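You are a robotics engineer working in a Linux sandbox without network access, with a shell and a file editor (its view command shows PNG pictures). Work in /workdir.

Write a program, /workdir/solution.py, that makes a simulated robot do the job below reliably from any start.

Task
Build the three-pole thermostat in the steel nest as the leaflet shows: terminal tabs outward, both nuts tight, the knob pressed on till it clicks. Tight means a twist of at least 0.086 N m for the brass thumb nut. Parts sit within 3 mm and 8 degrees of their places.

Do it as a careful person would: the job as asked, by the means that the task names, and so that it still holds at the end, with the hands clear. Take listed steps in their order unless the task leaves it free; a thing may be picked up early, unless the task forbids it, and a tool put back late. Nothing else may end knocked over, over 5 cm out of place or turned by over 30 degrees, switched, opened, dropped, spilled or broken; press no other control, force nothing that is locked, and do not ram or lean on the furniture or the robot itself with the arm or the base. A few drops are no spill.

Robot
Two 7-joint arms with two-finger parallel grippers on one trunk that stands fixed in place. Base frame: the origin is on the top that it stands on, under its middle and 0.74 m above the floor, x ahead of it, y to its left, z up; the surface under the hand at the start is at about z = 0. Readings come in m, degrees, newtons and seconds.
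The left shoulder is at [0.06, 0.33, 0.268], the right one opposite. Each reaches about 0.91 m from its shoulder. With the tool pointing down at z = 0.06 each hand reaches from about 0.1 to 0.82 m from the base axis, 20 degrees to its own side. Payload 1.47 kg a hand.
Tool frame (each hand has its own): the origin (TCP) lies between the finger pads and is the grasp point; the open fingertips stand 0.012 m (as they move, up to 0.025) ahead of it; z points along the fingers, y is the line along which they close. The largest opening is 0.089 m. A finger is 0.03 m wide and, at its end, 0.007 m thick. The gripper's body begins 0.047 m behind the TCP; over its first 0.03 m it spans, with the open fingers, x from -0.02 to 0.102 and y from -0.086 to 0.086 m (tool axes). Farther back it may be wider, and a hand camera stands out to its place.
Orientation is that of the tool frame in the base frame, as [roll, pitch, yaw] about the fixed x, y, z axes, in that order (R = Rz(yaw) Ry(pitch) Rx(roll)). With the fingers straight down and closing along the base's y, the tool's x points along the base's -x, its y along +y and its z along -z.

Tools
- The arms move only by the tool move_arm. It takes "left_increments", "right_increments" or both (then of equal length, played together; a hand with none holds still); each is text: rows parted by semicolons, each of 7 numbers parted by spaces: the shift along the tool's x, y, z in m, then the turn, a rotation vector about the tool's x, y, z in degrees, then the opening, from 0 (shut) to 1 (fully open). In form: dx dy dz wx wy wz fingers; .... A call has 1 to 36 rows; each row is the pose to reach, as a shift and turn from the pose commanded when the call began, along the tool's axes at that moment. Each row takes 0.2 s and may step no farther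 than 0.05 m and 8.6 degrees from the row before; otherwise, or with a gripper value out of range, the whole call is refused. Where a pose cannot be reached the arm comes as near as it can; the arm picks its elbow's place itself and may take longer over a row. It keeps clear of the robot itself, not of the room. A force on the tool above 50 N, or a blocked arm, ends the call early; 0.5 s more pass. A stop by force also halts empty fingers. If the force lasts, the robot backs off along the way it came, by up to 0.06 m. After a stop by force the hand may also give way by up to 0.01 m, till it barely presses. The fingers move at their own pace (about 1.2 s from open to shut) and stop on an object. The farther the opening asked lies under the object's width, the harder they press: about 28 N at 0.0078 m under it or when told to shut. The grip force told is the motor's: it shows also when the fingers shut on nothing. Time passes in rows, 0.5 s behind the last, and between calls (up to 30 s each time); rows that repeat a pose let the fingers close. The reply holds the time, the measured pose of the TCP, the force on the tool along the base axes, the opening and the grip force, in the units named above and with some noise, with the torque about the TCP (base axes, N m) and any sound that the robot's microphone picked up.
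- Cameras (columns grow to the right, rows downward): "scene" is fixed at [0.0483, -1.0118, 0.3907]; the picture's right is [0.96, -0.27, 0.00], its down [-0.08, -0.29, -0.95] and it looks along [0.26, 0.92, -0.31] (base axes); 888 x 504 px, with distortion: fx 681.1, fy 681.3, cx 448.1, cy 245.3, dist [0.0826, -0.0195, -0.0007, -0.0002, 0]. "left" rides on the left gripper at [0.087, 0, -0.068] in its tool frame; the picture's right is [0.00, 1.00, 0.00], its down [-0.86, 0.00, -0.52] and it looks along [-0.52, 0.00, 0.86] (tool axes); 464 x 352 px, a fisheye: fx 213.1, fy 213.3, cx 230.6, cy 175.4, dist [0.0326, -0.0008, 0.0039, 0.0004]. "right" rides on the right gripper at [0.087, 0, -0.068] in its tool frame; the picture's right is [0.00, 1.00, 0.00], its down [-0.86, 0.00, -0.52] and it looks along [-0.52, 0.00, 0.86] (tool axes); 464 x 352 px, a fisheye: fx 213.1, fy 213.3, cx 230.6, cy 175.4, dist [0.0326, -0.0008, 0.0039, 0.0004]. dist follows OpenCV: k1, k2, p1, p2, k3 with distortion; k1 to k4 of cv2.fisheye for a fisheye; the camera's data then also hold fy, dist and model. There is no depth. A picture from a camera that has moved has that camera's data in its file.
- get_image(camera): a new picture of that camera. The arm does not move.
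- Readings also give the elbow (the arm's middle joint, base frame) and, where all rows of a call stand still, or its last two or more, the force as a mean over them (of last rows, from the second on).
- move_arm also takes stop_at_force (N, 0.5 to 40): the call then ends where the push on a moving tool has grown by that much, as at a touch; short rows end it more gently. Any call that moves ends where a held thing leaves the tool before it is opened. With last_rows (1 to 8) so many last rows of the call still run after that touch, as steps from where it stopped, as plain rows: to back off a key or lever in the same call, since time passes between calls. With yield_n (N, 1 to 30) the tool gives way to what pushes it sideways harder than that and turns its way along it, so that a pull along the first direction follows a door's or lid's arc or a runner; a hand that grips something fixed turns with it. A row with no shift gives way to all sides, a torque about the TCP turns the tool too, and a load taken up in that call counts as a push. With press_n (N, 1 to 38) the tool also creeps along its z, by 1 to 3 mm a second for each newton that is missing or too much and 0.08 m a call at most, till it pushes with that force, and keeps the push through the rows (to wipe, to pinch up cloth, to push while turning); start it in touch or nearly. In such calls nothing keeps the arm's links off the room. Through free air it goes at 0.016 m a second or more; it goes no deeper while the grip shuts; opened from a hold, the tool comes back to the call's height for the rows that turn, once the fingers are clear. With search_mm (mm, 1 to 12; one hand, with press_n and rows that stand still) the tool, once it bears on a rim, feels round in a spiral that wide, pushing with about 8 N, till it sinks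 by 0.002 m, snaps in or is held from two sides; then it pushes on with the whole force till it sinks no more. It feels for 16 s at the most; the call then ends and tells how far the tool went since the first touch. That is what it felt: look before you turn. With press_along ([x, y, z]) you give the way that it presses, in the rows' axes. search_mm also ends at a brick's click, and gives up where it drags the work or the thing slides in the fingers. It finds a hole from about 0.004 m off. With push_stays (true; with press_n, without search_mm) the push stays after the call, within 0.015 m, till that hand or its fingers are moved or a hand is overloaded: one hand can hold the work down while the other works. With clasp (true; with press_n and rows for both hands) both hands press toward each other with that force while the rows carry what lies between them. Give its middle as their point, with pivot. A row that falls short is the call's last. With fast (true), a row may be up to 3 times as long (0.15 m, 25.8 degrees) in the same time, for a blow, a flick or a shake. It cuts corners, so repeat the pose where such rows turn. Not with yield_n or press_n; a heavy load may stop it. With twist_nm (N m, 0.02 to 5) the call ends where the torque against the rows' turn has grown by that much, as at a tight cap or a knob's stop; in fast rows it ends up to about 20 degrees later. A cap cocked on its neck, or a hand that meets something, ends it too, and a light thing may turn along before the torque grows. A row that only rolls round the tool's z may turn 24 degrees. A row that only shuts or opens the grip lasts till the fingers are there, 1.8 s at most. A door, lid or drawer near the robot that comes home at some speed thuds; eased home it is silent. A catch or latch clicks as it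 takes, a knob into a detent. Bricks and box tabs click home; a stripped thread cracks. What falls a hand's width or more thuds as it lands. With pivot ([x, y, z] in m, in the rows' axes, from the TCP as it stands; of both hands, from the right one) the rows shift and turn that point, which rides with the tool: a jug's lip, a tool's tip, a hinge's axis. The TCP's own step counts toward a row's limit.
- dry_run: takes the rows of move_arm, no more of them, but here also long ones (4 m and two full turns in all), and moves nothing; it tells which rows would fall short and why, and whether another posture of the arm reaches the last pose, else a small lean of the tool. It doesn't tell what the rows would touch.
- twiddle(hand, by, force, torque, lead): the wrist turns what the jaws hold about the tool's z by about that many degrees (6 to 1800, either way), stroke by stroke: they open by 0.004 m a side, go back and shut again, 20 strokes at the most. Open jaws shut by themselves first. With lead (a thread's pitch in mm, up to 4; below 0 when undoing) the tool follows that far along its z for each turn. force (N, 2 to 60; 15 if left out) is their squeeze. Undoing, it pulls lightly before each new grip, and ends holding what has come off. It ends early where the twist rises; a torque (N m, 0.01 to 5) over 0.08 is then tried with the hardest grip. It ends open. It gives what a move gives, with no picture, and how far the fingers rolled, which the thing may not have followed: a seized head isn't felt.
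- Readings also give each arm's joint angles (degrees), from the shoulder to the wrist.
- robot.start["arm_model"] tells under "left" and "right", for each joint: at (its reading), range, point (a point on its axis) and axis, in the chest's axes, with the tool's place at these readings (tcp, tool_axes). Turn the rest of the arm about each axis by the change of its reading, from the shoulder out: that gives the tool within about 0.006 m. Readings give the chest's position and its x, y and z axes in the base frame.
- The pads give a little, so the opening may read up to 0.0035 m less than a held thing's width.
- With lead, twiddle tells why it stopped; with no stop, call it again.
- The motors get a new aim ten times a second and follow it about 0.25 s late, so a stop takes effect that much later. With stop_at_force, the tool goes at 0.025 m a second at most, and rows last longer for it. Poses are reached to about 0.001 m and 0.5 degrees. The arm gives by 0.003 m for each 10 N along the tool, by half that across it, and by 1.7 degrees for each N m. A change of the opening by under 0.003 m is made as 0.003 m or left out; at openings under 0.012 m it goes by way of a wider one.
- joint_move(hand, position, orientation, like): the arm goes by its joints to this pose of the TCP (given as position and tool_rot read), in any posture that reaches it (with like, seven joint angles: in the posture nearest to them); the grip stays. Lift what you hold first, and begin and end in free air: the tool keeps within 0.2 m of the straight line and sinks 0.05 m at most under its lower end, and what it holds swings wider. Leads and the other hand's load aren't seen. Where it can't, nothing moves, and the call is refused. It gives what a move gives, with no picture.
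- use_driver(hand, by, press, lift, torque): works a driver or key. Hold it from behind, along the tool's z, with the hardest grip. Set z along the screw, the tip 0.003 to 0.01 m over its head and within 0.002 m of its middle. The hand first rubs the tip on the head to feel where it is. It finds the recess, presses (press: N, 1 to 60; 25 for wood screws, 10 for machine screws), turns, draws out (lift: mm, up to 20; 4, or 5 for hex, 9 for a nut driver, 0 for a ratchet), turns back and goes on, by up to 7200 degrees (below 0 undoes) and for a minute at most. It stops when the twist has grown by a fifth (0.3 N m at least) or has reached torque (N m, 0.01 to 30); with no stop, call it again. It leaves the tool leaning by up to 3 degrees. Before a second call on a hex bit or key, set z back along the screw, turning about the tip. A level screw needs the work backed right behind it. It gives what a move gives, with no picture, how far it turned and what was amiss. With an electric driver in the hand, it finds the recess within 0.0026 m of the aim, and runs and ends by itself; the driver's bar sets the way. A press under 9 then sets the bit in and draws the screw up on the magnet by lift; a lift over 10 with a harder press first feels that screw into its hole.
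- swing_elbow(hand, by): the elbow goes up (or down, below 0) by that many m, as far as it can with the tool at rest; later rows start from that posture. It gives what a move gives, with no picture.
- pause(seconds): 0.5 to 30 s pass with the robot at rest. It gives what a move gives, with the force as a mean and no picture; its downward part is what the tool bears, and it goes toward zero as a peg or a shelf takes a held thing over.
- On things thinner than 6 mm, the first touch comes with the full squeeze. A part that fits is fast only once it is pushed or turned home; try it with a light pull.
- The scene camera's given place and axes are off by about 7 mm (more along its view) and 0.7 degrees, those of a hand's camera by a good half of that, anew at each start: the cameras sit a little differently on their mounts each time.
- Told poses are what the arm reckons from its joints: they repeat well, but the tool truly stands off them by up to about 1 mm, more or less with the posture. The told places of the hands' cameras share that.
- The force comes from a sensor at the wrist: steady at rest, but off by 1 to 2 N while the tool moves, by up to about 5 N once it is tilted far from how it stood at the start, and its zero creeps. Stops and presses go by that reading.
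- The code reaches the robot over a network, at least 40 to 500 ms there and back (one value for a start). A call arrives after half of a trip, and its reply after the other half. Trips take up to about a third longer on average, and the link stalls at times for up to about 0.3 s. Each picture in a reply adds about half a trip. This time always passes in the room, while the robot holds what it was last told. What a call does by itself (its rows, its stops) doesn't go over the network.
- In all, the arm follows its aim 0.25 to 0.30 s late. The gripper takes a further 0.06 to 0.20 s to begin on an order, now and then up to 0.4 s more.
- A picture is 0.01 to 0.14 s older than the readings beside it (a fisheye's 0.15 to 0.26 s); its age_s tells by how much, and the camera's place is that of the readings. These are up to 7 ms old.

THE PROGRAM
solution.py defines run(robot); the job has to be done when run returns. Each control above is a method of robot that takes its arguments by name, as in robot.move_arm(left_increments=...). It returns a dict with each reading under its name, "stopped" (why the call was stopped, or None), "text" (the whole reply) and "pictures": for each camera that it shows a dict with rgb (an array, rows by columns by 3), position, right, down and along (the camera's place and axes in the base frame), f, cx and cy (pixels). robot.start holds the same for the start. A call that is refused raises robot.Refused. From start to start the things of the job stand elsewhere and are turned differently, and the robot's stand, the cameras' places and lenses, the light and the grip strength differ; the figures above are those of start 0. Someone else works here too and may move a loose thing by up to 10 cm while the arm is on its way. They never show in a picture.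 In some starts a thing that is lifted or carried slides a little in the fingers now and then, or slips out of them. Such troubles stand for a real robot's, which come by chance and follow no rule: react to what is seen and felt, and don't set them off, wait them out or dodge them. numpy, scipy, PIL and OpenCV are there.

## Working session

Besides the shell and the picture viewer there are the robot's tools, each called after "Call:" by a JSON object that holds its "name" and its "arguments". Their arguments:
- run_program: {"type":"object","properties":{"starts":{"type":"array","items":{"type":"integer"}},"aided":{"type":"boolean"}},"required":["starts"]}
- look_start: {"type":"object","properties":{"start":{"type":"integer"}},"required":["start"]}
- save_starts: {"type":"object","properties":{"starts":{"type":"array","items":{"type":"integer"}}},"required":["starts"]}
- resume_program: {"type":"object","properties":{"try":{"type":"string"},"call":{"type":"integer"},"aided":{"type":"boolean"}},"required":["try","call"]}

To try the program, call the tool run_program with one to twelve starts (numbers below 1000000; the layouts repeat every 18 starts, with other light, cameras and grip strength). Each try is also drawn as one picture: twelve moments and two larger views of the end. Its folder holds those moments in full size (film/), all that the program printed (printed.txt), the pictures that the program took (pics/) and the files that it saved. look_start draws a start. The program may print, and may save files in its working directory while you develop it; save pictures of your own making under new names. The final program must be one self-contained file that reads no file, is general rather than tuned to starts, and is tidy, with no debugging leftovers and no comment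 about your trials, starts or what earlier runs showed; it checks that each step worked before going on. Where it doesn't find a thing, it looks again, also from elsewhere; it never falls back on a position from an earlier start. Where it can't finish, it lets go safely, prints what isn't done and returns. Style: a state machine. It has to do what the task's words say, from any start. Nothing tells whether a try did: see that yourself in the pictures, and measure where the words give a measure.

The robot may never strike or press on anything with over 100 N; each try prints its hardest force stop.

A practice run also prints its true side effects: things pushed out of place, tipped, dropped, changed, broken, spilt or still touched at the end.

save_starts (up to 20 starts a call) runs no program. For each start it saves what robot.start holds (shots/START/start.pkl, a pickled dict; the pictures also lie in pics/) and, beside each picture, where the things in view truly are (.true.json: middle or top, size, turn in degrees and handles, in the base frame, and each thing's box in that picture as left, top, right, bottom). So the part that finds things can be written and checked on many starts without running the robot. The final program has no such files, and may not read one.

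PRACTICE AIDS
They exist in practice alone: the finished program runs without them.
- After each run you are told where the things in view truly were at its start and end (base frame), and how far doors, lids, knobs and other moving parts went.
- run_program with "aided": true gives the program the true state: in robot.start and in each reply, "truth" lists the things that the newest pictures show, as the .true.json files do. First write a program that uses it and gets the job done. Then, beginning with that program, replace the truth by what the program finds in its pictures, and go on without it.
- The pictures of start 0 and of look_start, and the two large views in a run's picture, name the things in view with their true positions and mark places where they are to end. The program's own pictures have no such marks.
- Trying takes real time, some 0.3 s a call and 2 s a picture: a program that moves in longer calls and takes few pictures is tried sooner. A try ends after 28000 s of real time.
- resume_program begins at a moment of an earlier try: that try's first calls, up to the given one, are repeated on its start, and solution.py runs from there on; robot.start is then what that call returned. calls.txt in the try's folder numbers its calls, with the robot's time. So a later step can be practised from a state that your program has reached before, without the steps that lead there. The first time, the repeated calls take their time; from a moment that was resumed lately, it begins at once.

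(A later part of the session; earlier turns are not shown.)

Call:
{"name": "run_program", "arguments": {"starts": [100,101,102,103,104,105,106,107,108,109,110,111]}}

```text
start 100: the program ran to its end; ended at 1287 s after 492 calls; force stops 0; side effects: none; picture: runs/028_start100/film.png
truly, at the start (base frame, m): ceramic switch body middle [0.261, 0.398, 0.036], turned 5.0 degrees; brass terminal middle [0.187, 0.227, 0.013], turned -124.0 degrees; brass terminal middle [0.164, 0.189, 0.013], turned -119.0 degrees; brass terminal middle [0.142, 0.15, 0.013], turned -114.0 degrees; brass terminal middle [0.226, 0.204, 0.013], turned -124.0 degrees; brass terminal middle [0.204, 0.165, 0.013], turned -119.0 degrees; brass terminal middle [0.182, 0.127, 0.013], turned -114.0 degrees; contact bridge middle [0.406, 0.295, 0.02], turned -86.0 degrees; contact bridge middle [0.406, 0.251, 0.02], turned -90.0 degrees; contact bridge middle [0.407, 0.207, 0.02], turned -94.0 degrees; pusher yoke middle [0.411, 0.066, 0.005], turned 161.0 degrees; sensor capsule middle [0.346, -0.15, 0.008], turned -18.0 degrees; spindle bracket middle [0.267, -0.444, 0.016], turned 98.0 degrees; brass thumb nut middle [0.363, -0.259, 0.005], turned -142.0 degrees; brass thumb nut middle [0.447, -0.159, 0.005], turned -44.0 degrees; dial knob middle [0.214, -0.201, 0.01], turned 20.0 degrees
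truly, at the end (base frame, m): ceramic switch body middle [0.33, 0.0, 0.048], turned -90.0 degrees; brass terminal middle [0.306, 0.0, 0.029], turned -90.0 degrees; brass terminal middle [0.306, 0.019, 0.029], turned -90.0 degrees; pusher yoke middle [0.33, 0.0, 0.055], turned 91.0 degrees; sensor capsule middle [0.332, 0.001, 0.064], turned -89.0 degrees; spindle bracket middle [0.33, 0.0, 0.084], turned -90.0 degrees; brass thumb nut middle [0.33, 0.035, 0.081], turned -120.0 degrees; brass thumb nut middle [0.33, -0.035, 0.081], turned -89.0 degrees; dial knob middle [0.33, 0.0, 0.097], turned 50.0 degrees; bridge tray middle [0.406, 0.251, 0.007], turned -89.0 degrees
The thermostat is built.

start 101: the program ran to its end; ended at 1237 s after 456 calls; force stops 0; side effects: none; picture: runs/028_start101/film.png
truly, at the start (base frame, m): ceramic switch body middle [0.271, 0.311, 0.036], turned 81.0 degrees; brass terminal middle [0.143, 0.109, 0.013], turned -86.0 degrees; brass terminal middle [0.149, 0.065, 0.013], turned -81.0 degrees; brass terminal middle [0.155, 0.021, 0.013], turned -76.0 degrees; brass terminal middle [0.188, 0.115, 0.013], turned -86.0 degrees; brass terminal middle [0.194, 0.071, 0.013], turned -81.0 degrees; brass terminal middle [0.2, 0.027, 0.013], turned -76.0 degrees; contact bridge middle [0.419, 0.173, 0.02], turned -113.0 degrees; contact bridge middle [0.4, 0.134, 0.02], turned -117.0 degrees; contact bridge middle [0.38, 0.094, 0.02], turned -121.0 degrees; pusher yoke middle [0.162, -0.066, 0.005], turned -22.0 degrees; sensor capsule middle [0.483, -0.415, 0.008], turned -137.0 degrees; spindle bracket middle [0.431, -0.085, 0.016], turned -3.0 degrees; brass thumb nut middle [0.418, -0.163,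 0.005], turned -73.0 degrees; brass thumb nut middle [0.154, -0.455, 0.005], turned 43.0 degrees; dial knob middle [0.235, -0.154, 0.01], turned 51.0 degrees
truly, at the end (base frame, m): ceramic switch body middle [0.33, -0.05, 0.048], turned 90.0 degrees; brass terminal middle [0.305, -0.05, 0.029], turned -90.0 degrees; brass terminal middle [0.354, -0.069, 0.029], turned 90.0 degrees; brass terminal middle [0.305, -0.069, 0.029], turned -90.0 degrees; brass terminal middle [0.305, -0.031, 0.029], turned -90.0 degrees; brass terminal middle [0.354, -0.049, 0.029], turned 90.0 degrees; contact bridge middle [0.329, -0.031, 0.035], turned -89.0 degrees; contact bridge middle [0.33, -0.068, 0.035], turned -90.0 degrees; contact bridge middle [0.329, -0.05, 0.036], turned -90.0 degrees; pusher yoke middle [0.33, -0.049, 0.055], turned -89.0 degrees; sensor capsule middle [0.332, -0.049, 0.064], turned -90.0 degrees; spindle bracket middle [0.33, -0.05, 0.084], turned 90.0 degrees; brass thumb nut middle [0.33, -0.085, 0.081], turned 81.0 degrees; brass thumb nut middle [0.33, -0.015, 0.081], turned -174.0 degrees; dial knob middle [0.33, -0.05, 0.097], turned 66.0 degrees
The thermostat is built.

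start 102: the program ran to its end; ended at 1272 s after 445 calls; force stops 0; side effects: none; picture: runs/028_start102/film.png
truly, at the start (base frame, m): ceramic switch body middle [0.472, 0.012, 0.036], turned 59.0 degrees; brass terminal middle [0.141, 0.13, 0.013], turned -93.0 degrees; brass terminal middle [0.142, 0.086, 0.013], turned -88.0 degrees; brass terminal middle [0.143, 0.041, 0.013], turned -83.0 degrees; brass terminal middle [0.187, 0.131, 0.013], turned -93.0 degrees; brass terminal middle [0.188, 0.087, 0.013], turned -88.0 degrees; brass terminal middle [0.189, 0.042, 0.013], turned -83.0 degrees; contact bridge middle [0.313, 0.258, 0.02], turned -67.0 degrees; contact bridge middle [0.328, 0.217, 0.02], turned -71.0 degrees; contact bridge middle [0.343, 0.176, 0.02], turned -75.0 degrees; pusher yoke middle [0.419, -0.237, 0.005], turned -173.0 degrees; sensor capsule middle [0.452, -0.126, 0.008], turned -87.0 degrees; spindle bracket middle [0.25, -0.301, 0.016], turned 156.0 degrees; brass thumb nut middle [0.299, -0.134, 0.005], turned 139.0 degrees; brass thumb nut middle [0.062, -0.155, 0.005], turned -123.0 degrees; dial knob middle [0.23, -0.216, 0.01], turned -100.0 degrees
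truly, at the end (base frame, m): ceramic switch body middle [0.33, -0.05, 0.048], turned 90.0 degrees; brass terminal middle [0.306, -0.05, 0.029], turned -90.0 degrees; brass terminal middle [0.354, -0.049, 0.029], turned 90.0 degrees; brass terminal middle [0.354, -0.068, 0.029], turned 90.0 degrees; brass terminal middle [0.306, -0.068, 0.029], turned -90.0 degrees; contact bridge middle [0.33, -0.069, 0.035], turned -90.0 degrees; contact bridge middle [0.33, -0.05, 0.036], turned -90.0 degrees; pusher yoke middle [0.33, -0.049, 0.055], turned -90.0 degrees; sensor capsule middle [0.332, -0.049, 0.064], turned -88.0 degrees; spindle bracket middle [0.33, -0.05, 0.084], turned 90.0 degrees; brass thumb nut middle [0.33, -0.085, 0.081], turned 81.0 degrees; brass thumb nut middle [0.33, -0.015, 0.081], turned -179.0 degrees; dial knob middle [0.33, -0.05, 0.097], turned 152.0 degrees; bridge tray middle [0.328, 0.217, 0.007], turned -70.0 degrees
The thermostat is built.

start 103: the program ran to its end; ended at 1298 s after 511 calls; force stops 0; side effects: none; picture: runs/028_start103/film.png
truly, at the start (base frame, m): ceramic switch body middle [0.629, 0.371, 0.036], turned 1.0 degrees; brass terminal middle [0.283, 0.254, 0.013], turned -130.0 degrees; brass terminal middle [0.257, 0.218, 0.013], turned -125.0 degrees; brass terminal middle [0.23, 0.183, 0.013], turned -120.0 degrees; brass terminal middle [0.32, 0.227, 0.013], turned -130.0 degrees; brass terminal middle [0.294, 0.191, 0.013], turned -125.0 degrees; brass terminal middle [0.267, 0.155, 0.013], turned -120.0 degrees; contact bridge middle [0.484, 0.283, 0.02], turned -101.0 degrees; contact bridge middle [0.473, 0.24, 0.02], turned -105.0 degrees; contact bridge middle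 [0.462, 0.198, 0.02], turned -109.0 degrees; pusher yoke middle [0.473, -0.222, 0.005], turned -137.0 degrees; sensor capsule middle [0.218, -0.186, 0.008], turned -57.0 degrees; spindle bracket middle [0.576, -0.277, 0.016], turned -48.0 degrees; brass thumb nut middle [0.54, -0.056, 0.005], turned 145.0 degrees; brass thumb nut middle [0.502, -0.116, 0.005], turned -151.0 degrees; dial knob middle [0.406, -0.364, 0.01], turned 176.0 degrees
truly, at the end (base frame, m): ceramic switch body middle [0.38, 0.05, 0.048], turned -90.0 degrees; brass terminal middle [0.355, 0.05, 0.029], turned -90.0 degrees; brass terminal middle [0.404, 0.05, 0.029], turned 90.0 degrees; brass terminal middle [0.356, 0.03, 0.029], turned -90.0 degrees; brass terminal middle [0.404, 0.031, 0.029], turned 90.0 degrees; brass terminal middle [0.355, 0.069, 0.029], turned -90.0 degrees; brass terminal middle [0.404, 0.069, 0.029], turned 90.0 degrees; contact bridge middle [0.379, 0.068, 0.035], turned -89.0 degrees; contact bridge middle [0.38, 0.031, 0.035], turned -90.0 degrees; contact bridge middle [0.38, 0.05, 0.036], turned -90.0 degrees; pusher yoke middle [0.38, 0.05, 0.055], turned -89.0 degrees; sensor capsule middle [0.382, 0.05, 0.064], turned -90.0 degrees; spindle bracket middle [0.38, 0.05, 0.084], turned 90.0 degrees; brass thumb nut middle [0.38, 0.085, 0.081], turned -97.0 degrees; brass thumb nut middle [0.38, 0.015, 0.081], turned -144.0 degrees; dial knob middle [0.38, 0.05, 0.097], turned -124.0 degrees
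grasp: the fingers did not get hold of the capsule
carry: stopped in row 6 (right hand): the held thing left the tool; the commanded pose is now the measured one
The thermostat is built.

start 104: the program ran to its end; ended at 1313 s after 482 calls; force stops 0; side effects: none; picture: runs/028_start104/film.png
truly, at the start (base frame, m): ceramic switch body middle [0.09, 0.184, 0.036], turned -30.0 degrees; brass terminal middle [0.224, 0.181, 0.013], turned -94.0 degrees; brass terminal middle [0.224, 0.136, 0.013], turned -89.0 degrees; brass terminal middle [0.224, 0.092, 0.013], turned -84.0 degrees; brass terminal middle [0.27, 0.181, 0.013], turned -94.0 degrees; brass terminal middle [0.27, 0.136, 0.013], turned -89.0 degrees; brass terminal middle [0.27, 0.092, 0.013], turned -84.0 degrees; contact bridge middle [0.397, 0.219, 0.02], turned -86.0 degrees; contact bridge middle [0.397, 0.175, 0.02], turned -90.0 degrees; contact bridge middle [0.398, 0.131, 0.02], turned -94.0 degrees; pusher yoke middle [0.254, -0.484, 0.005], turned -19.0 degrees; sensor capsule middle [0.166, -0.19, 0.008], turned 50.0 degrees; spindle bracket middle [0.385, -0.046, 0.016], turned -18.0 degrees; brass thumb nut middle [0.337, -0.219, 0.005], turned 100.0 degrees; brass thumb nut middle [0.359, -0.288, 0.005], turned 46.0 degrees; dial knob middle [0.464, -0.458, 0.01], turned -122.0 degrees
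truly, at the end (base frame, m): ceramic switch body middle [0.28, -0.05, 0.048], turned -90.0 degrees; brass terminal middle [0.255, -0.051, 0.029], turned -90.0 degrees; brass terminal middle [0.304, -0.07, 0.029], turned 90.0 degrees; brass terminal middle [0.304, -0.032, 0.029], turned 90.0 degrees; brass terminal middle [0.304, -0.051, 0.029], turned 91.0 degrees; brass terminal middle [0.255, -0.032, 0.029], turned -90.0 degrees; brass terminal middle [0.256, -0.07, 0.029], turned -90.0 degrees; contact bridge middle [0.279, -0.032, 0.035], turned -90.0 degrees; contact bridge middle [0.28, -0.07, 0.035], turned -89.0 degrees; contact bridge middle [0.28, -0.051, 0.036], turned -90.0 degrees; pusher yoke middle [0.279, -0.051, 0.055], turned 91.0 degrees; sensor capsule middle [0.281, -0.051, 0.064], turned -88.0 degrees; spindle bracket middle [0.279, -0.05, 0.084], turned -90.0 degrees; brass thumb nut middle [0.28, -0.085, 0.081], turned 90.0 degrees; brass thumb nut middle [0.28, -0.015, 0.081], turned 8.0 degrees; dial knob middle [0.279, -0.05, 0.097], turned -17.0 degrees
carry: stopped in row 5 (left hand): the held thing left the tool; the commanded pose is now the measured one
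The thermostat is built.

start 105: the program ran to its end; ended at 1238 s after 516 calls; force stops 0; side effects: none; picture: runs/028_start105/film.png
truly, at the start (base frame, m): ceramic switch body middle [0.322, 0.293, 0.036], turned 26.0 degrees; brass terminal middle [0.271, 0.147, 0.013], turned -112.0 degrees; brass terminal middle [0.257, 0.105, 0.013], turned -107.0 degrees; brass terminal middle [0.243, 0.063, 0.013], turned -102.0 degrees; brass terminal middle [0.315, 0.133, 0.013], turned -112.0 degrees; brass terminal middle [0.301, 0.091, 0.013], turned -107.0 degrees; brass terminal middle [0.287, 0.049, 0.013], turned -102.0 degrees; contact bridge middle [0.465, 0.037, 0.02], turned -99.0 degrees; contact bridge middle [0.456, -0.006, 0.02], turned -103.0 degrees; contact bridge middle [0.447, -0.049, 0.02], turned -107.0 degrees; pusher yoke middle [0.365, -0.39, 0.005], turned -10.0 degrees; sensor capsule middle [0.345, -0.277, 0.008], turned -85.0 degrees; spindle bracket middle [0.483, -0.29, 0.016], turned -131.0 degrees; brass thumb nut middle [0.514, -0.58, 0.005], turned -120.0 degrees; brass thumb nut middle [0.592, -0.391, 0.005], turned -170.0 degrees; dial knob middle [0.29, -0.47, 0.01], turned 30.0 degrees
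truly, at the end (base frame, m): ceramic switch body middle [0.38, -0.15, 0.048], turned -90.0 degrees; brass terminal middle [0.355, -0.15, 0.029], turned -90.0 degrees; brass terminal middle [0.403, -0.151, 0.029], turned 90.0 degrees; brass terminal middle [0.355, -0.17, 0.029], turned -90.0 degrees; brass terminal middle [0.355, -0.131, 0.029], turned -90.0 degrees; brass terminal middle [0.403, -0.17, 0.029], turned 90.0 degrees; brass terminal middle [0.403, -0.131, 0.029], turned 90.0 degrees; contact bridge middle [0.379, -0.132, 0.035], turned -90.0 degrees; contact bridge middle [0.38, -0.17, 0.035], turned -90.0 degrees; contact bridge middle [0.379, -0.151, 0.036], turned -90.0 degrees; pusher yoke middle [0.379, -0.15, 0.055], turned 90.0 degrees; sensor capsule middle [0.381, -0.15, 0.064], turned -90.0 degrees; spindle bracket middle [0.379, -0.15, 0.084], turned -90.0 degrees; brass thumb nut middle [0.38, -0.185, 0.081], turned 76.0 degrees; dial knob middle [0.379, -0.15, 0.097], turned 81.0 degrees
carry: stopped in row 5 (right hand): the held thing left the tool; the commanded pose is now the measured one
The thermostat is built.

start 106: the program ran to its end; ended at 1197 s after 418 calls; force stops 0; side effects: none; picture: runs/028_start106/film.png
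truly, at the start (base frame, m): ceramic switch body middle [0.391, 0.348, 0.036], turned 74.0 degrees; brass terminal middle [0.304, 0.177, 0.013], turned -92.0 degrees; brass terminal middle [0.306, 0.132, 0.013], turned -87.0 degrees; brass terminal middle [0.308, 0.088, 0.013], turned -82.0 degrees; brass terminal middle [0.35, 0.178, 0.013], turned -92.0 degrees; brass terminal middle [0.352, 0.134, 0.013], turned -87.0 degrees; brass terminal middle [0.354, 0.09, 0.013], turned -82.0 degrees; contact bridge middle [0.489, 0.131, 0.02], turned -81.0 degrees; contact bridge middle [0.494, 0.087, 0.02], turned -85.0 degrees; contact bridge middle [0.499, 0.043, 0.02], turned -89.0 degrees; pusher yoke middle [0.189, -0.028, 0.005], turned -1.0 degrees; sensor capsule middle [0.627, -0.371, 0.008], turned 48.0 degrees; spindle bracket middle [0.246, -0.317, 0.016], turned 118.0 degrees; brass thumb nut middle [0.483, -0.21, 0.005], turned -40.0 degrees; brass thumb nut middle [0.404, -0.436, 0.005], turned -168.0 degrees; dial knob middle [0.507, -0.267, 0.01], turned -89.0 degrees
truly, at the end (base frame, m): ceramic switch body middle [0.38, -0.05, 0.048], turned -90.0 degrees; brass terminal middle [0.355, -0.05, 0.029], turned -90.0 degrees; brass terminal middle [0.404, -0.032, 0.029], turned 90.0 degrees; brass terminal middle [0.404, -0.051, 0.029], turned 90.0 degrees; brass terminal middle [0.404, -0.07, 0.029], turned 90.0 degrees; brass terminal middle [0.355, -0.031, 0.029], turned -91.0 degrees; brass terminal middle [0.356, -0.07, 0.029], turned -90.0 degrees; contact bridge middle [0.379, -0.07, 0.035], turned -90.0 degrees; contact bridge middle [0.379, -0.032, 0.035], turned -91.0 degrees; contact bridge middle [0.379, -0.051, 0.036], turned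 -90.0 degrees; pusher yoke middle [0.379, -0.051, 0.055], turned -90.0 degrees; sensor capsule middle [0.381, -0.051, 0.064], turned -91.0 degrees; spindle bracket middle [0.38, -0.05, 0.084], turned 89.0 degrees; brass thumb nut middle [0.38, -0.085, 0.081], turned -35.0 degrees; brass thumb nut middle [0.38, -0.015, 0.082], turned -55.0 degrees; dial knob middle [0.38, -0.05, 0.098], turned -60.0 degrees
The thermostat is built.

start 107: the program ran to its end; ended at 1138 s after 453 calls; force stops 0; side effects: none; picture: runs/028_start107/film.png
truly, at the start (base frame, m): ceramic switch body middle [0.388, 0.384, 0.036], turned 136.0 degrees; brass terminal middle [0.204, 0.105, 0.013], turned -108.0 degrees; brass terminal middle [0.193, 0.062, 0.013], turned -103.0 degrees; brass terminal middle [0.182, 0.019, 0.013], turned -98.0 degrees; brass terminal middle [0.249, 0.094, 0.013], turned -108.0 degrees; brass terminal middle [0.238, 0.051, 0.013], turned -103.0 degrees; brass terminal middle [0.227, 0.008, 0.013], turned -98.0 degrees; contact bridge middle [0.413, 0.186, 0.02], turned -62.0 degrees; contact bridge middle [0.432, 0.146, 0.02], turned -66.0 degrees; contact bridge middle [0.45, 0.106, 0.02], turned -70.0 degrees; pusher yoke middle [0.45, -0.448, 0.005], turned 131.0 degrees; sensor capsule middle [0.391, -0.294, 0.008], turned -91.0 degrees; spindle bracket middle [0.27, -0.292, 0.016], turned 26.0 degrees; brass thumb nut middle [0.271, -0.187, 0.005], turned -109.0 degrees; brass thumb nut middle [0.373, -0.164, 0.005], turned 69.0 degrees; dial knob middle [0.537, -0.066, 0.01], turned 7.0 degrees
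truly, at the end (base frame, m): ceramic switch body middle [0.38, -0.05, 0.048], turned 90.0 degrees; brass terminal middle [0.356, -0.051, 0.029], turned -89.0 degrees; brass terminal middle [0.357, -0.07, 0.029], turned -89.0 degrees; brass terminal middle [0.405, -0.069, 0.029], turned 90.0 degrees; brass terminal middle [0.356, -0.032, 0.029], turned -89.0 degrees; brass terminal middle [0.404, -0.05, 0.029], turned 91.0 degrees; contact bridge middle [0.38, -0.069, 0.035], turned -90.0 degrees; contact bridge middle [0.38, -0.031, 0.035], turned -90.0 degrees; contact bridge middle [0.381, -0.05, 0.036], turned -90.0 degrees; pusher yoke middle [0.38, -0.05, 0.055], turned -90.0 degrees; sensor capsule middle [0.383, -0.05, 0.064], turned -91.0 degrees; spindle bracket middle [0.381, -0.05, 0.084], turned 90.0 degrees; brass thumb nut middle [0.38, -0.085, 0.081], turned -66.0 degrees; brass thumb nut middle [0.38, -0.015, 0.081], turned 57.0 degrees; dial knob middle [0.381, -0.05, 0.097], turned -22.0 degrees
carry: stopped in row 6 (left hand): the held thing left the tool; the commanded pose is now the measured one
The thermostat is built.

start 108: the program ran to its end; ended at 921 s after 374 calls; force stops 0; side effects: none; picture: runs/028_start108/film.png
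truly, at the start (base frame, m): ceramic switch body middle [0.222, 0.233, 0.036], turned -124.0 degrees; brass terminal middle [0.195, 0.076, 0.013], turned -107.0 degrees; brass terminal middle [0.185, 0.032, 0.013], turned -102.0 degrees; brass terminal middle [0.176, -0.011, 0.013], turned -97.0 degrees; brass terminal middle [0.24, 0.065, 0.013], turned -107.0 degrees; brass terminal middle [0.23, 0.022, 0.013], turned -102.0 degrees; brass terminal middle [0.221, -0.021, 0.013], turned -97.0 degrees; contact bridge middle [0.404, 0.064, 0.02], turned -59.0 degrees; contact bridge middle [0.425, 0.025, 0.02], turned -63.0 degrees; contact bridge middle [0.445, -0.013, 0.02], turned -67.0 degrees; pusher yoke middle [0.222, -0.238, 0.005], turned 136.0 degrees; sensor capsule middle [0.492, -0.486, 0.008], turned -2.0 degrees; spindle bracket middle [0.331, -0.487, 0.016], turned -163.0 degrees; brass thumb nut middle [0.334, -0.254, 0.005], turned 84.0 degrees; brass thumb nut middle [0.395, -0.363, 0.005], turned 162.0 degrees; dial knob middle [0.413, -0.23, 0.01], turned 33.0 degrees
truly, at the end (base frame, m): ceramic switch body middle [0.33, -0.15, 0.048], turned -90.0 degrees; brass terminal middle [0.306, -0.15, 0.029], turned -90.0 degrees; brass terminal middle [0.306, -0.13, 0.029], turned -90.0 degrees; brass terminal middle [0.354, -0.131, 0.029], turned 88.0 degrees; brass terminal middle [0.355, -0.15, 0.029], turned 90.0 degrees; brass terminal middle [0.355, -0.169, 0.029], turned 90.0 degrees; brass terminal middle [0.306, -0.168, 0.029], turned -90.0 degrees; contact bridge middle [0.331, -0.169, 0.035], turned -90.0 degrees; contact bridge middle [0.331, -0.131, 0.035], turned -90.0 degrees; contact bridge middle [0.331, -0.15, 0.036],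 turned -90.0 degrees; pusher yoke middle [0.331, -0.149, 0.055], turned -90.0 degrees; sensor capsule middle [0.332, -0.15, 0.064], turned -89.0 degrees; spindle bracket middle [0.331, -0.15, 0.084], turned -90.0 degrees; brass thumb nut middle [0.334, -0.254, 0.005], turned 84.0 degrees; brass thumb nut middle [0.33, -0.185, 0.082], turned 121.0 degrees; dial knob middle [0.413, -0.23, 0.01], turned 33.0 degrees
Not done: nut 1, nut 2, knob

start 109: the program ran to its end; ended at 1301 s after 438 calls; force stops 0; side effects: none; picture: runs/028_start109/film.png
truly, at the start (base frame, m): ceramic switch body middle [0.42, 0.32, 0.036], turned 54.0 degrees; brass terminal middle [0.183, 0.194, 0.013], turned -78.0 degrees; brass terminal middle [0.195, 0.151, 0.013], turned -73.0 degrees; brass terminal middle [0.207, 0.108, 0.013], turned -68.0 degrees; brass terminal middle [0.227, 0.206, 0.013], turned -78.0 degrees; brass terminal middle [0.239, 0.163, 0.013], turned -73.0 degrees; brass terminal middle [0.251, 0.121, 0.013], turned -68.0 degrees; contact bridge middle [0.384, 0.157, 0.02], turned -75.0 degrees; contact bridge middle [0.394, 0.114, 0.02], turned -79.0 degrees; contact bridge middle [0.403, 0.071, 0.02], turned -83.0 degrees; pusher yoke middle [0.387, -0.336, 0.005], turned -133.0 degrees; sensor capsule middle [0.159, -0.082, 0.008], turned -39.0 degrees; spindle bracket middle [0.38, -0.23, 0.016], turned 155.0 degrees; brass thumb nut middle [0.264, -0.116, 0.005], turned 66.0 degrees; brass thumb nut middle [0.182, -0.259, 0.005], turned 15.0 degrees; dial knob middle [0.353, -0.135, 0.01], turned -6.0 degrees
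truly, at the end (base frame, m): ceramic switch body middle [0.33, -0.05, 0.048], turned 90.0 degrees; brass terminal middle [0.306, -0.069, 0.029], turned -91.0 degrees; brass terminal middle [0.353, -0.069, 0.029], turned 90.0 degrees; brass terminal middle [0.354, -0.051, 0.029], turned 90.0 degrees; brass terminal middle [0.353, -0.032, 0.029], turned 90.0 degrees; contact bridge middle [0.33, -0.069, 0.035], turned -90.0 degrees; contact bridge middle [0.329, -0.051, 0.036], turned -90.0 degrees; pusher yoke middle [0.33, -0.05, 0.055], turned -90.0 degrees; sensor capsule middle [0.332, -0.051, 0.064], turned -91.0 degrees; spindle bracket middle [0.329, -0.051, 0.084], turned -90.0 degrees; brass thumb nut middle [0.33, -0.085, 0.081], turned 137.0 degrees; brass thumb nut middle [0.33, -0.015, 0.081], turned 77.0 degrees; dial knob middle [0.329, -0.051, 0.097], turned -7.0 degrees
The thermostat is built.

start 110: the program crashed; ended at 1799 s after 446 calls; force stops 0; side effects: none; picture: runs/028_start110/film.png
truly, at the start (base frame, m): ceramic switch body middle [0.266, 0.337, 0.036], turned 144.0 degrees; brass terminal middle [0.225, 0.053, 0.013], turned -89.0 degrees; brass terminal middle [0.229, 0.008, 0.013], turned -84.0 degrees; brass terminal middle [0.234, -0.036, 0.013], turned -79.0 degrees; brass terminal middle [0.271, 0.057, 0.013], turned -89.0 degrees; brass terminal middle [0.275, 0.013, 0.013], turned -84.0 degrees; brass terminal middle [0.279, -0.032, 0.013], turned -79.0 degrees; contact bridge middle [0.481, 0.132, 0.02], turned -74.0 degrees; contact bridge middle [0.491, 0.09, 0.02], turned -78.0 degrees; contact bridge middle [0.501, 0.047, 0.02], turned -82.0 degrees; pusher yoke middle [0.286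, -0.297, 0.005], turned -143.0 degrees; sensor capsule middle [0.227, -0.144, 0.008], turned -88.0 degrees; spindle bracket middle [0.487, -0.315, 0.016], turned -40.0 degrees; brass thumb nut middle [0.436, -0.108, 0.005], turned 42.0 degrees; brass thumb nut middle [0.336, -0.18, 0.005], turned -59.0 degrees; dial knob middle [0.346, -0.414, 0.01], turned -52.0 degrees
truly, at the end (base frame, m): ceramic switch body middle [0.38, -0.1, 0.048], turned 90.0 degrees; brass terminal middle [0.404, -0.081, 0.029], turned 87.0 degrees; brass terminal middle [0.355, -0.081, 0.029], turned -92.0 degrees; brass terminal middle [0.404, -0.118, 0.029], turned 90.0 degrees; brass terminal middle [0.403, -0.099, 0.029], turned 90.0 degrees; contact bridge middle [0.38, -0.119, 0.035], turned -90.0 degrees; contact bridge middle [0.38, -0.081, 0.035], turned -89.0 degrees; contact bridge middle [0.379, -0.099, 0.036], turned -90.0 degrees; pusher yoke middle [0.379, -0.1, 0.055], turned -90.0 degrees; sensor capsule middle [0.381, -0.1, 0.064], turned -91.0 degrees; spindle bracket middle [0.38, -0.1, 0.084], turned -90.0 degrees; brass thumb nut middle [0.436, -0.108, 0.005], turned 42.0 degrees; brass thumb nut middle [0.38, -0.135, 0.081], turned -92.0 degrees; dial knob middle [0.346, -0.414, 0.01], turned -52.0 degrees; bridge tray middle [0.491, 0.09, 0.007], turned -77.0 degrees; terminal tray middle [0.252, 0.011, 0.007], turned -85.0 degrees
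Traceback (most recent call last):
  File "solution.py", line 2241, in run
    job.run(job.orient)
    ~~~~~~~^^^^^^^^^^^^
  File "solution.py", line 1829, in run
    state = state()
  File "solution.py", line 1904, in choose
    self.plan = bench.plan(self.step, crowding) or bench.plan(self.step, due)
                ~~~~~~~~~~^^^^^^^^^^^^^^^^^^^^^
  File "solution.py", line 1720, in plan
    plans = [plan for plan in plans if plan]
                              ^^^^^
  File "solution.py", line 1717, in <genexpr>
    for plans in ((self.plan_to_seat(step, thing) for thing in standing if thing.kind is step.kind),
                   ~~~~~~~~~~~~~~~~~^^^^^^^^^^^^^
  File "solution.py", line 1730, in plan_to_seat
    for plan, joints, space in self.picks(thing, [grip], (0,)):
                               ~~~~~~~~~~^^^^^^^^^^^^^^^^^^^^^
  File "solution.py", line 1708, in picks
    cost, joints = space.cost(tool, opening, max(60, thing.kind.height + 25 - grip.tip))
                   ~~~~~~~~~~^^^^^^^^^^^^^^^^^^^^^^^^^^^^^^^^^^^^^^^^^^^^^^^^^^^^^^^^^^^
  File "solution.py", line 1191, in cost
    joints, cost = self.posture(tool)
                   ~~~~~~~~~~~~^^^^^^
  File "solution.py", line 1171, in posture
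    guard()  #dev
    ~~~~~^^
  File "solution.py", line 162, in guard
    if DEV['file'] is not None and (time.time()-DEV['t0']>DEV.get('most',2700) or time.process_time()-DEV.get('cpu',0)>120): raise RuntimeError('practice time guard')
                                                                                                                             ^^^^^^^^^^^^^^^^^^^^^^^^^^^^^^^^^^^^^^^^^
RuntimeError: practice time guard

start 111: the program ran to its end; ended at 1216 s after 448 calls; force stops 0; side effects: none; picture: runs/028_start111/film.png
truly, at the start (base frame, m): ceramic switch body middle [0.839, -0.09, 0.036], turned 129.0 degrees; brass terminal middle [0.643, 0.054, 0.013], turned 166.0 degrees; brass terminal middle [0.6, 0.061, 0.013], turned 171.0 degrees; brass terminal middle [0.556, 0.069, 0.013], turned 176.0 degrees; brass terminal middle [0.635, 0.008, 0.013], turned 166.0 degrees; brass terminal middle [0.592, 0.016, 0.013], turned 171.0 degrees; brass terminal middle [0.548, 0.024, 0.013], turned 176.0 degrees; contact bridge middle [0.598, -0.128, 0.02], turned -147.0 degrees; contact bridge middle [0.56, -0.15, 0.02], turned -151.0 degrees; contact bridge middle [0.522, -0.172, 0.02], turned -155.0 degrees; pusher yoke middle [0.323, 0.164, 0.005], turned -68.0 degrees; sensor capsule middle [0.262, -0.113, 0.008], turned 92.0 degrees; spindle bracket middle [0.245, 0.0, 0.016], turned 6.0 degrees; brass thumb nut middle [0.135, 0.068, 0.005], turned 117.0 degrees; brass thumb nut middle [0.078, -0.217, 0.005], turned -53.0 degrees; dial knob middle [0.158, 0.237, 0.01], turned -149.0 degrees
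truly, at the end (base frame, m): ceramic switch body middle [0.4, -0.03, 0.048], turned 180.0 degrees; brass terminal middle [0.382, -0.055, 0.029], turned 0.0 degrees; brass terminal middle [0.419, -0.006, 0.029], turned 180.0 degrees; brass terminal middle [0.42, -0.054, 0.029], turned 2.0 degrees; brass terminal middle [0.4, -0.006, 0.029], turned -180.0 degrees; brass terminal middle [0.401, -0.054, 0.029], turned 0.0 degrees; brass terminal middle [0.381, -0.007, 0.029], turned -180.0 degrees; contact bridge middle [0.4, -0.03, 0.036], turned 180.0 degrees; contact bridge middle [0.419, -0.03, 0.035], turned -180.0 degrees; contact bridge middle [0.381, -0.031, 0.035], turned -180.0 degrees; pusher yoke middle [0.401, -0.03, 0.055], turned 1.0 degrees; sensor capsule middle [0.401, -0.032, 0.064], turned -179.0 degrees; spindle bracket middle [0.401, -0.03, 0.084], turned 0.0 degrees; brass thumb nut middle [0.365, -0.03, 0.081], turned 78.0 degrees; brass thumb nut middle [0.435, -0.03, 0.081], turned -80.0 degrees; dial knob middle [0.401, -0.03, 0.097], turned 106.0 degrees
The thermostat is built.
```

```bash
cd /workdir/runs; python /tmp/stat.py 028 | cut -c1-260; echo; awk '/== tighten nut 1/{f=1} f' 028_start108/log.txt | grep -v " q \[\|picture" | cut -c1-200 | head -34
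```

```text
start100 {'search': 9, 'approach': 19, 'align': 16, 'set_down': 2} ['bridge 2 NOT SEATED']
start101 {'search': 4, 'approach': 17, 'align': 19, 'set_down': 1} []
start102 {'search': 2, 'approach': 20, 'align': 17, 'set_down': 1} []
start103 {'approach': 19, 'align': 16, 'set_down': 1} ['capsule grasp@322: the fingers did not get hold of the capsule', 'nut 2 carry@439: stopped in row 6 (right hand): the held thing left the tool;']
start104 {'search': 6, 'approach': 21, 'align': 16, 'set_down': 2} ['bracket carry@364: stopped in row 5 (left hand): the held thing left the tool; ']
start105 {'search': 4, 'approach': 17, 'align': 17, 'inspect': 3} ['bracket carry@360: stopped in row 5 (right hand): the held thing left the tool;']
start106 {'search': 6, 'approach': 16, 'align': 16} ['rolled 1638']
start107 {'search': 5, 'approach': 19, 'align': 16, 'inspect': 2} ['terminal 4 carry@128: stopped in row 6 (left hand): the held thing left the tool; ']
start108 {'approach': 15, 'align': 15, 'set_down': 1} ['rolled 1980', 'rolled 100', 'rolled 100', 'rolled 100', 'rolled 100', 'rolled 100', 'rolled 100', 'rolled 100']
start109 {'approach': 19, 'align': 16, 'set_down': 2} []
start110 {'search': 27, 'approach': 14, 'align': 16} ['bridge 2 NOT SEATED']
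start111 {'search': 2, 'approach': 19, 'align': 16, 'set_down': 3} []
switch body  {1: 12} last [-0.7 -0.1  0.2] first [-0.7 -0.1  0.2] []
term         {2: 45, 4: 2, 5: 1} last [-0.4 -0.   0.3] first [5.2 6.6 8.4] [[5.2, 6.1, 6.9, 6.1, 0.0]]
term_mid     {2: 22, 4: 1, 7: 1} last [2.  4.6 5.5] first [5.2 6.6 7.4] [[5.2, 6.4, 7.0, 6.5, 6.4, 7.1, 5.1]]
bridge       {2: 33, 4: 3} last [-0.4 -0.   1.2] first [6.4 7.2 7.9] []
yoke         {1: 10, 2: 1, 3: 1} last [-0.7  0.   0.2] first [-0.7  0.  21.7] []
capsule      {1: 12} last [-0.4  0.1  0.7] first [-0.4  0.1  0.7] []
bracket      {1: 11, 4: 1} last [-0.9 -0.3  0. ] first [-0.5 -0.2  9.4] []
nut          {2: 21, 4: 1} last [4.2 4.7 5.2] first [6.9 8.  9.2] []
knob         {1: 7, 3: 1, 4: 2} last [0.8 1.2 1.6] first [ 1.   1.4 11.1] []
lift [1.3 2.  4.8 6.  6.4] Fz [-2.8 -1.   0.5  2.8  3.5]

 358  767.5 == tighten nut 1
 359  828.4       ~ twiddle {'by': 1800, 'lead': 0.8, 'torque': 0.14} z 109.9 F [0.0, 0.4, 0.0] w 23.9 ['fingers rolled: 980.0', 'strokes: 6']
 360  888.3       ~ twiddle {'by': 1800, 'lead': 0.8, 'torque': 0.14} z 108.5 F [-0.1, 0.4, -0.1] w 23.9 ['fingers rolled: 900.0', 'strokes: 6']
 361  890.0       ~ twiddle {'by': 1800, 'lead': 0.8, 'torque': 0.14} z 111.8 F [0.0, 0.3, -0.2] w 0.0 ['fingers rolled: 0.0', 'strokes: 0', 'stopped: the grip shut on nothing']
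 361  890.0 rolled 1980.00 height 8.41
 362  892.3       ~ twiddle {'by': -1800, 'lead': -0.8} z 112.0 F [0.0, 0.3, -0.2] w 0.0 ['fingers rolled: 0.0', 'strokes: 0', 'stopped: the jaws are shut, and hold nothing']
 362  892.3 rolled 100.00 height 8.61
 362  892.3 == tighten nut 1
 363  894.7       ~ twiddle {'by': 1800, 'lead': 0.8, 'torque': 0.14} z 112.0 F [0.0, 0.3, -0.2] w 0.0 ['fingers rolled: 0.0', 'strokes: 0', 'stopped: the jaws are shut, and hold nothing']
 363  894.7 rolled 100.00 height 8.61
 364  897.0       ~ twiddle {'by': -1800, 'lead': -0.8} z 112.0 F [0.0, 0.2, -0.1] w 0.0 ['fingers rolled: 0.0', 'strokes: 0', 'stopped: the jaws are shut, and hold nothing']
 364  897.0 rolled 100.00 height 8.61
 364  897.0 == tighten nut 1
 365  899.4       ~ twiddle {'by': 1800, 'lead': 0.8, 'torque': 0.14} z 112.0 F [-0.1, 0.3, -0.1] w 0.0 ['fingers rolled: 0.0', 'strokes: 0', 'stopped: the jaws are shut, and hold nothing']
 365  899.4 rolled 100.00 height 8.61
 366  901.7       ~ twiddle {'by': -1800, 'lead': -0.8} z 112.0 F [-0.1, 0.3, -0.2] w 0.0 ['fingers rolled: 0.0', 'strokes: 0', 'stopped: the jaws are shut, and hold nothing']
 366  901.7 rolled 100.00 height 8.61
 366  901.7 == tighten nut 1
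 367  904.1       ~ twiddle {'by': 1800, 'lead': 0.8, 'torque': 0.14} z 112.0 F [0.0, 0.4, -0.2] w 0.0 ['fingers rolled: 0.0', 'strokes: 0', 'stopped: the jaws are shut, and hold nothing']
 367  904.1 rolled 100.00 height 8.61
 368  906.4       ~ twiddle {'by': -1800, 'lead': -0.8} z 112.0 F [-0.1, 0.3, -0.2] w 0.0 ['fingers rolled: 0.0', 'strokes: 0', 'stopped: the jaws are shut, and hold nothing']
 368  906.4 rolled 100.00 height 8.61
 368  906.4 == give_up nut 1
 368  906.4 == recover nut 1
 371  912.3 == withdraw nut 1
 371  912.3 route right [ 331. -185.  150.] [ 240. -544.  300.] [-50. -40.   0. 139.   0.  80.   0.]
 373  921.0 == report nut 1
```

```bash
cd /workdir/runs; awk '/== go_on nut 1/{f=1} f' 028_start110/log.txt | grep -v " q \[" | cut -c1-220 | head -30; echo ...; tail -5 028_start110/log.txt | cut -c1-200; echo; grep "twiddle\|rolled\|push\|heard\|seated" 028_start106/log.txt | tail -22 | cut -c1-190
```

```text
 356  820.3 == go_on nut 1
 356  820.3 == choose nut 2
 356  820.3 blue(252,9,95|0.87) yell(491,88,103|0.94) knob(346,-413,0|0.78)
 356  820.3 == search nut 2
 356  820.3 search [ 382.21 -179.38    8.  ] 250 True
 356  820.3 route right [ 381. -135.  159.] [ 382. -179.  258.] [ 25. -23.   0. 135.   0.  69.  18.]
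 359  824.4       picture 054_search wall 1074 cpu 64
 359  824.4 suspects []
 359  824.4 == choose nut 2
 359  824.4 blue(252,9,95|0.87) yell(491,88,103|0.94) knob(346,-413,0|0.78) nut(436,-107,0|0.87)
 359  824.4 == search nut 2
 359  824.4 search [382.86 -19.38   8.  ] 250 True
 359  824.4 route right [ 382. -179.  258.] [383. -19. 258.] [ 45.  -5.  -1. 118.  -0.  67.  30.]
 361  856.7       picture 055_search wall 1137 cpu 107
 361  856.7 suspects []
 361  856.7 == choose nut 2
 361  856.7 blue(252,9,95|0.87) yell(491,88,103|0.94) knob(346,-413,0|0.78) nut(436,-107,0|0.87)
 361  856.7 == search nut 2
 361  856.7 search [ 582.53 -100.2     8.  ] 250 True
 361  856.7 route right [383. -19. 258.] [ 583. -100.  258.] [23. 19.  1. 88. -0. 73.  3.]
 363  889.6       picture 056_search wall 1224 cpu 151
 363  889.6 suspects []
 363  889.6 == choose nut 2
 363  889.6 blue(252,9,95|0.87) yell(491,88,103|0.94) knob(346,-413,0|0.78) nut(437,-107,-0|0.84)
 363  889.6 == search nut 2
 363  889.6 search [582.86 -20.2    8.  ] 250 True
 363  889.6 route right [ 582. -100.  258.] [583. -20. 258.] [30. 27.  1. 75. -1. 77.  3.]
 365  921.5       picture 057_search wall 1293 cpu 192
 365  921.5 suspects []
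 365  921.5 == choose nut 2
...
 444 1766.8 route right [583.  60. 168.] [424. 180. 168.] [54. 34.  1. 80. -1. 66. 46.]
 446 1799.3       picture 080_search wall 2698 cpu 1073
 446 1799.3 suspects []
 446 1799.3 == choose nut 2
 446 1799.3 blue(252,9,95|0.87) yell(491,88,103|0.94) nut(437,-108,0|0.86) knob(346,-414,0|0.75)

 212  440.9 seated [ 0.14 -0.53  1.35 -0.1   0.45 -0.82] 0.77 67
 235  486.4 seated [ 0.08  0.18  0.43 -0.58 -0.01 -0.64] 0.79 78
 258  530.0 seated [-0.13  0.11  0.46 -0.59 -0.32 -0.17] 0.79 59
 277  571.3 seated [ 0.02  0.21 -0.34 -0.32 -0.13 -0.29] 1.00 190
 311  648.8 seated [ 0.06 -0.32  0.4   0.27 -0.2  -0.4 ] 0.87 406
 333  696.7 seated [ 0.26  0.02 -0.1   0.31 -0.25 -0.57] 0.95 146
 354  809.9       ~ twiddle {'by': 1800, 'lead': 0.8, 'torque': 0.14} z 103.6 F [0.0, 0.2, -0.3] w 24.0 ['fingers rolled: 1100.0', 'strokes: 7']
 355  870.5       ~ twiddle {'by': 1800, 'lead': 0.8, 'torque': 0.14} z 102.0 F [0.1, 0.2, -0.7] w 24.0 ['fingers rolled: 900.0', 'strokes: 6']
 356  896.7       ~ twiddle {'by': 1800, 'lead': 0.8, 'torque': 0.14} z 102.5 F [-0.1, 0.2, -0.4] w 24.0 ['fingers rolled: 146.0', 'strokes: 3', 'stopped: the twist at the wrist rose to the 
 356  896.7 rolled 2146.00 height -0.08
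 359  899.6 seated [ 0.25 -0.21 -0.68  0.3   0.03  0.01] 0.95 54
 382 1013.2       ~ twiddle {'by': 1800, 'lead': 0.8, 'torque': 0.14} z 100.8 F [-0.3, 0.4, -0.8] w 24.0 ['fingers rolled: 910.0', 'strokes: 6']
 383 1084.2       ~ twiddle {'by': 1800, 'lead': 0.8, 'torque': 0.14} z 100.8 F [-0.1, 0.1, -0.7] w 23.3 ['fingers rolled: 341.0', 'strokes: 10']
 384 1124.2       ~ twiddle {'by': 1800, 'lead': 0.8, 'torque': 0.14} z 100.6 F [-0.1, 0.9, -0.9] w 24.0 ['fingers rolled: 387.0', 'strokes: 4', 'stopped: the twist at the wrist rose to the 
 384 1124.2 rolled 1638.00 height -1.66
 387 1127.2 seated [-0.13  0.12  0.89 -0.21 -0.14 -0.  ] 0.94 60
 409 1177.8 push 12 [-2.9 -2.5  8.8] [0.43 0.53 1.34]
 410 1179.8 push 21 [-4.7 -4.1 17.8] [0.73 0.33 1.44]
 411 1181.9 push 29 [-3.8 -3.5 23.2] [0.63 0.23 1.24]
 412 1184.0       ~ move_arm {} z 130.6 F [-7.4, -5.9, 30.8] w 0.0 ['heard: snap']
 412 1184.0 push 36 [-7.4 -6.3 31.9] [0.13 0.43 0.24]
 415 1187.2 seated [ 0.39  0.02 -0.26 -0.38  0.8  -0.02] 0.97 91
```

```bash
cd /workdir/runs; for s in 108 106; do echo "--- $s"; awk '/== grasp nut/{f=1} /== tighten/{f=0} f' 028_start$s/log.txt | grep "width\|held\|touch\|register" | cut -c1-170; done; echo; for d in 028_* 024_*; do echo -n "$d: "; awk '/== insert nut/{f=1} /== release nut|give_up/{f=0; printf "| "} f&&/ touch /{t=$0} f&&/== tighten/{match(t,/: [-0-9. ]* off/); printf "t%s ", substr(t,RSTART+1,RLENGTH-5)} f&&/twiddle/{match($0,/ z [0-9.]*/); z=substr($0,RSTART+3,RLENGTH-3); match($0,/rolled: [-0-9]*/); r=substr($0,RSTART+8,RLENGTH-8); match($0,/strokes: [0-9]*/); printf "%s/%s/%s ", z, r, substr($0,RSTART+9,RLENGTH-9)}' $d/log.txt | cut -c1-190; echo; done | grep -v '^$'
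```

```text
--- 108
 346  743.2 width 15.50 tool off [-0.21  0.11 -0.35  0.1   0.1  -0.  ]
 350  751.5 held [-0.02 -0.02 -0.42  0.01 -0.11 -0.  ] 0.82 37
 350  751.5 register [-1.15 -0.45 -0.12 -0.23  0.09 -0.09] 0.94 521 base [-0.04  0.22 -0.   -0.   -0.   -0.05] 0.88 53
 354  760.1 touch [0. 3.] lift -0.0: 8.5 8.3 9.2 off [-1.9   1.29] F [ 0.   0.4 -0.1]
 358  767.5 touch [0. 0.] lift 5.8: 4.9 4.8 4.9 off [-0.37 -0.27] F [ 0.1  1.  -2.3]
--- 106
 341  723.0 width 14.90 tool off [-0.31  0.16 -0.45  0.1   0.1   0.1 ]
 345  730.8 held [-0.08 -0.05 -1.86 -0.   -0.04 -0.  ] 1.00 42
 345  730.8 register [-1.43 -0.86 -0.89 -0.05  0.25 -0.11] 0.92 758 base [-0.36 -0.03 -0.   -0.   -0.   -0.23] 0.99 162
 349  739.5 touch [0. 3.] lift 0.2: 9.2 9.2 9.2 off [ 2.61 -1.01] F [0.3 0.5 0.3]
 353  746.6 touch [0. 0.] lift 5.0: 4.5 4.4 4.5 off [0.53 0.48] F [-0.1  3.  -0.3]
 367  922.3 width 14.90 tool off [-0.1  -0.37  0.45  0.3  -0.   -0.3 ]
 373  936.7 held [-0.09  0.   -2.17 -0.   -0.09  0.  ] 0.93 42
 373  936.7 register [-2.34 -0.62 -1.37  0.25 -0.4  -0.01] 0.80 707 base [ 0.22  0.11  0.03 -0.   -0.   -0.27] 0.95 157
 377  945.9 touch [0. 3.] lift 0.0: 7.1 6.9 7.0 off [-1.54  2.76] F [ 0.1  0.3 -0.2]
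 381  952.9 touch [0. 0.] lift 5.6: 6.2 4.9 4.9 off [0.5 0.1] F [-0.1  0.4 -0.1]

028_start100: t 4.7 4.7 4.8 107.1/1090/7 105.3/910/6 104.2/220/4 | t 4.7 4.6 4.6 105.7/1090/7 103.6/900/6 103.3/146/3 | 
028_start101: t 5.2 5.2 5.8 105.0/1150/7 102.6/1080/7 102.3/147/3 | t 4.9 4.8 5.2 105.0/1090/7 102.6/900/6 101.5/180/4 | 
028_start102: t 4.5 4.5 4.6 107.6/920/6 106.0/910/6 104.1/376/5 | t 4.9 4.8 4.9 106.9/1090/7 104.4/900/6 102.6/263/4 | 
028_start103: t 6.6 4.6 4.7 105.2/1100/7 102.3/900/6 102.3/139/3 | t 7.4 4.9 6.9 108.2/1100/7 106.2/900/6 105.1/352/5 | 
028_start104: t 4.7 4.6 4.7 106.4/1030/7 103.6/940/6 103.3/213/4 | t 4.6 4.5 4.7 106.8/1020/7 103.3/900/6 103.1/247/4 | 
028_start105: t 4.8 4.8 4.8 106.2/1130/7 104.7/900/6 103.4/243/4 | t 4.8 4.7 4.8 104.9/1110/7 102.7/900/6 102.4/140/3 | 
028_start106: t 4.5 4.4 4.5 103.6/1100/7 102.0/900/6 102.5/146/3 | t 6.2 4.9 4.9 100.8/910/6 100.8/341/10 100.6/387/4 | 
028_start107: t 7.0 4.7 4.8 106.4/1210/7 104.6/920/6 104.2/21/2 | t 4.8 4.7 4.8 105.9/1010/7 104.6/910/6 104.4/252/4 | 
028_start108: t 4.9 4.8 4.9 109.9/980/6 108.5/900/6 111.8/0/0 112.0/0/0 t 4.9 4.8 4.9 112.0/0/0 112.0/0/0 t 4.9 4.8 4.9 112.0/0/0 112.0/0/0 t 4.9 4.8 4.9 112.0/0/0 112.0/0/0 | 
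028_start109: t 4.6 4.5 4.5 105.5/1020/7 103.8/1120/7 104.4/45/2 | t 5.0 5.0 5.0 105.8/1090/7 104.3/900/6 103.5/184/4 | 
028_start110: t 4.3 4.2 4.3 107.2/1120/7 104.9/900/6 103.6/183/4 | 
028_start111: t 5.0 4.9 5.0 105.9/1010/7 103.0/900/6 101.9/261/4 | t 4.5 4.5 4.5 105.7/1020/7 102.8/900/6 101.6/244/4 | 
024_start11: t 4.8 4.6 4.6 106.0/1110/7 103.8/900/6 102.8/147/3 | t 7.3 4.5 4.6 105.4/910/6 104.5/900/6 103.2/323/5 | 
024_start13: t 4.6 4.5 4.6 104.0/1100/7 103.1/900/6 102.7/182/4 | t 4.7 4.7 4.7 105.8/1100/7 102.4/1042/8 | 
024_start14: t 4.7 4.6 4.6 105.0/1070/7 102.9/900/6 102.5/183/4 | t 4.7 4.6 4.7 106.3/1020/7 102.4/900/6 101.8/272/4 | 
024_start15: t 4.9 4.8 4.9 105.9/1130/7 104.7/900/6 104.3/147/3 | t 4.6 4.5 4.6 105.5/1110/7 103.3/900/6 102.3/140/3 | 
024_start17: t 4.6 4.6 4.6 106.3/1050/7 104.2/900/6 104.3/219/4 | t 4.5 4.5 4.5 105.8/1020/7 103.7/900/6 103.3/236/4 | 
024_start18: t 4.9 4.8 4.9 105.2/980/6 102.5/900/6 102.3/297/4 | t 4.5 4.5 4.5 106.1/930/6 101.5/1120/7 101.9/135/4 | 
024_start21: t 5.0 4.9 5.0 105.7/1010/7 103.3/900/6 102.1/239/4 | t 7.4 4.7 4.7 105.8/1020/7 102.1/1080/7 101.6/123/3 | 
024_start22: t 5.3 5.2 5.3 105.5/1170/7 103.5/900/6 103.1/84/3 | t 6.5 4.7 4.9 103.9/1120/7 102.3/900/6 101.7/180/5 | 
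024_start23: t 6.8 4.9 4.9 102.2/1120/7 101.3/720/7 101.9/297/4 | t 5.0 4.9 5.0 105.8/1020/7 102.2/1080/7 101.9/54/2 | 
024_start28: t 5.1 4.8 4.8 104.8/1090/7 103.8/900/6 103.1/151/3 | t 4.9 4.8 4.9 105.7/1090/7 103.5/900/6 102.6/182/4 | 
024_start30: t 5.0 4.9 5.0 105.7/920/6 103.3/910/6 102.0/324/4 | t 4.6 4.6 4.6 106.3/1090/7 104.3/900/6 103.5/147/3 | 
024_start34: t 6.8 4.9 4.9 104.4/1100/7 101.9/900/6 101.1/146/3 | t 4.5 4.7 4.7 104.9/920/6 103.2/900/6 102.0/323/4 | 
```

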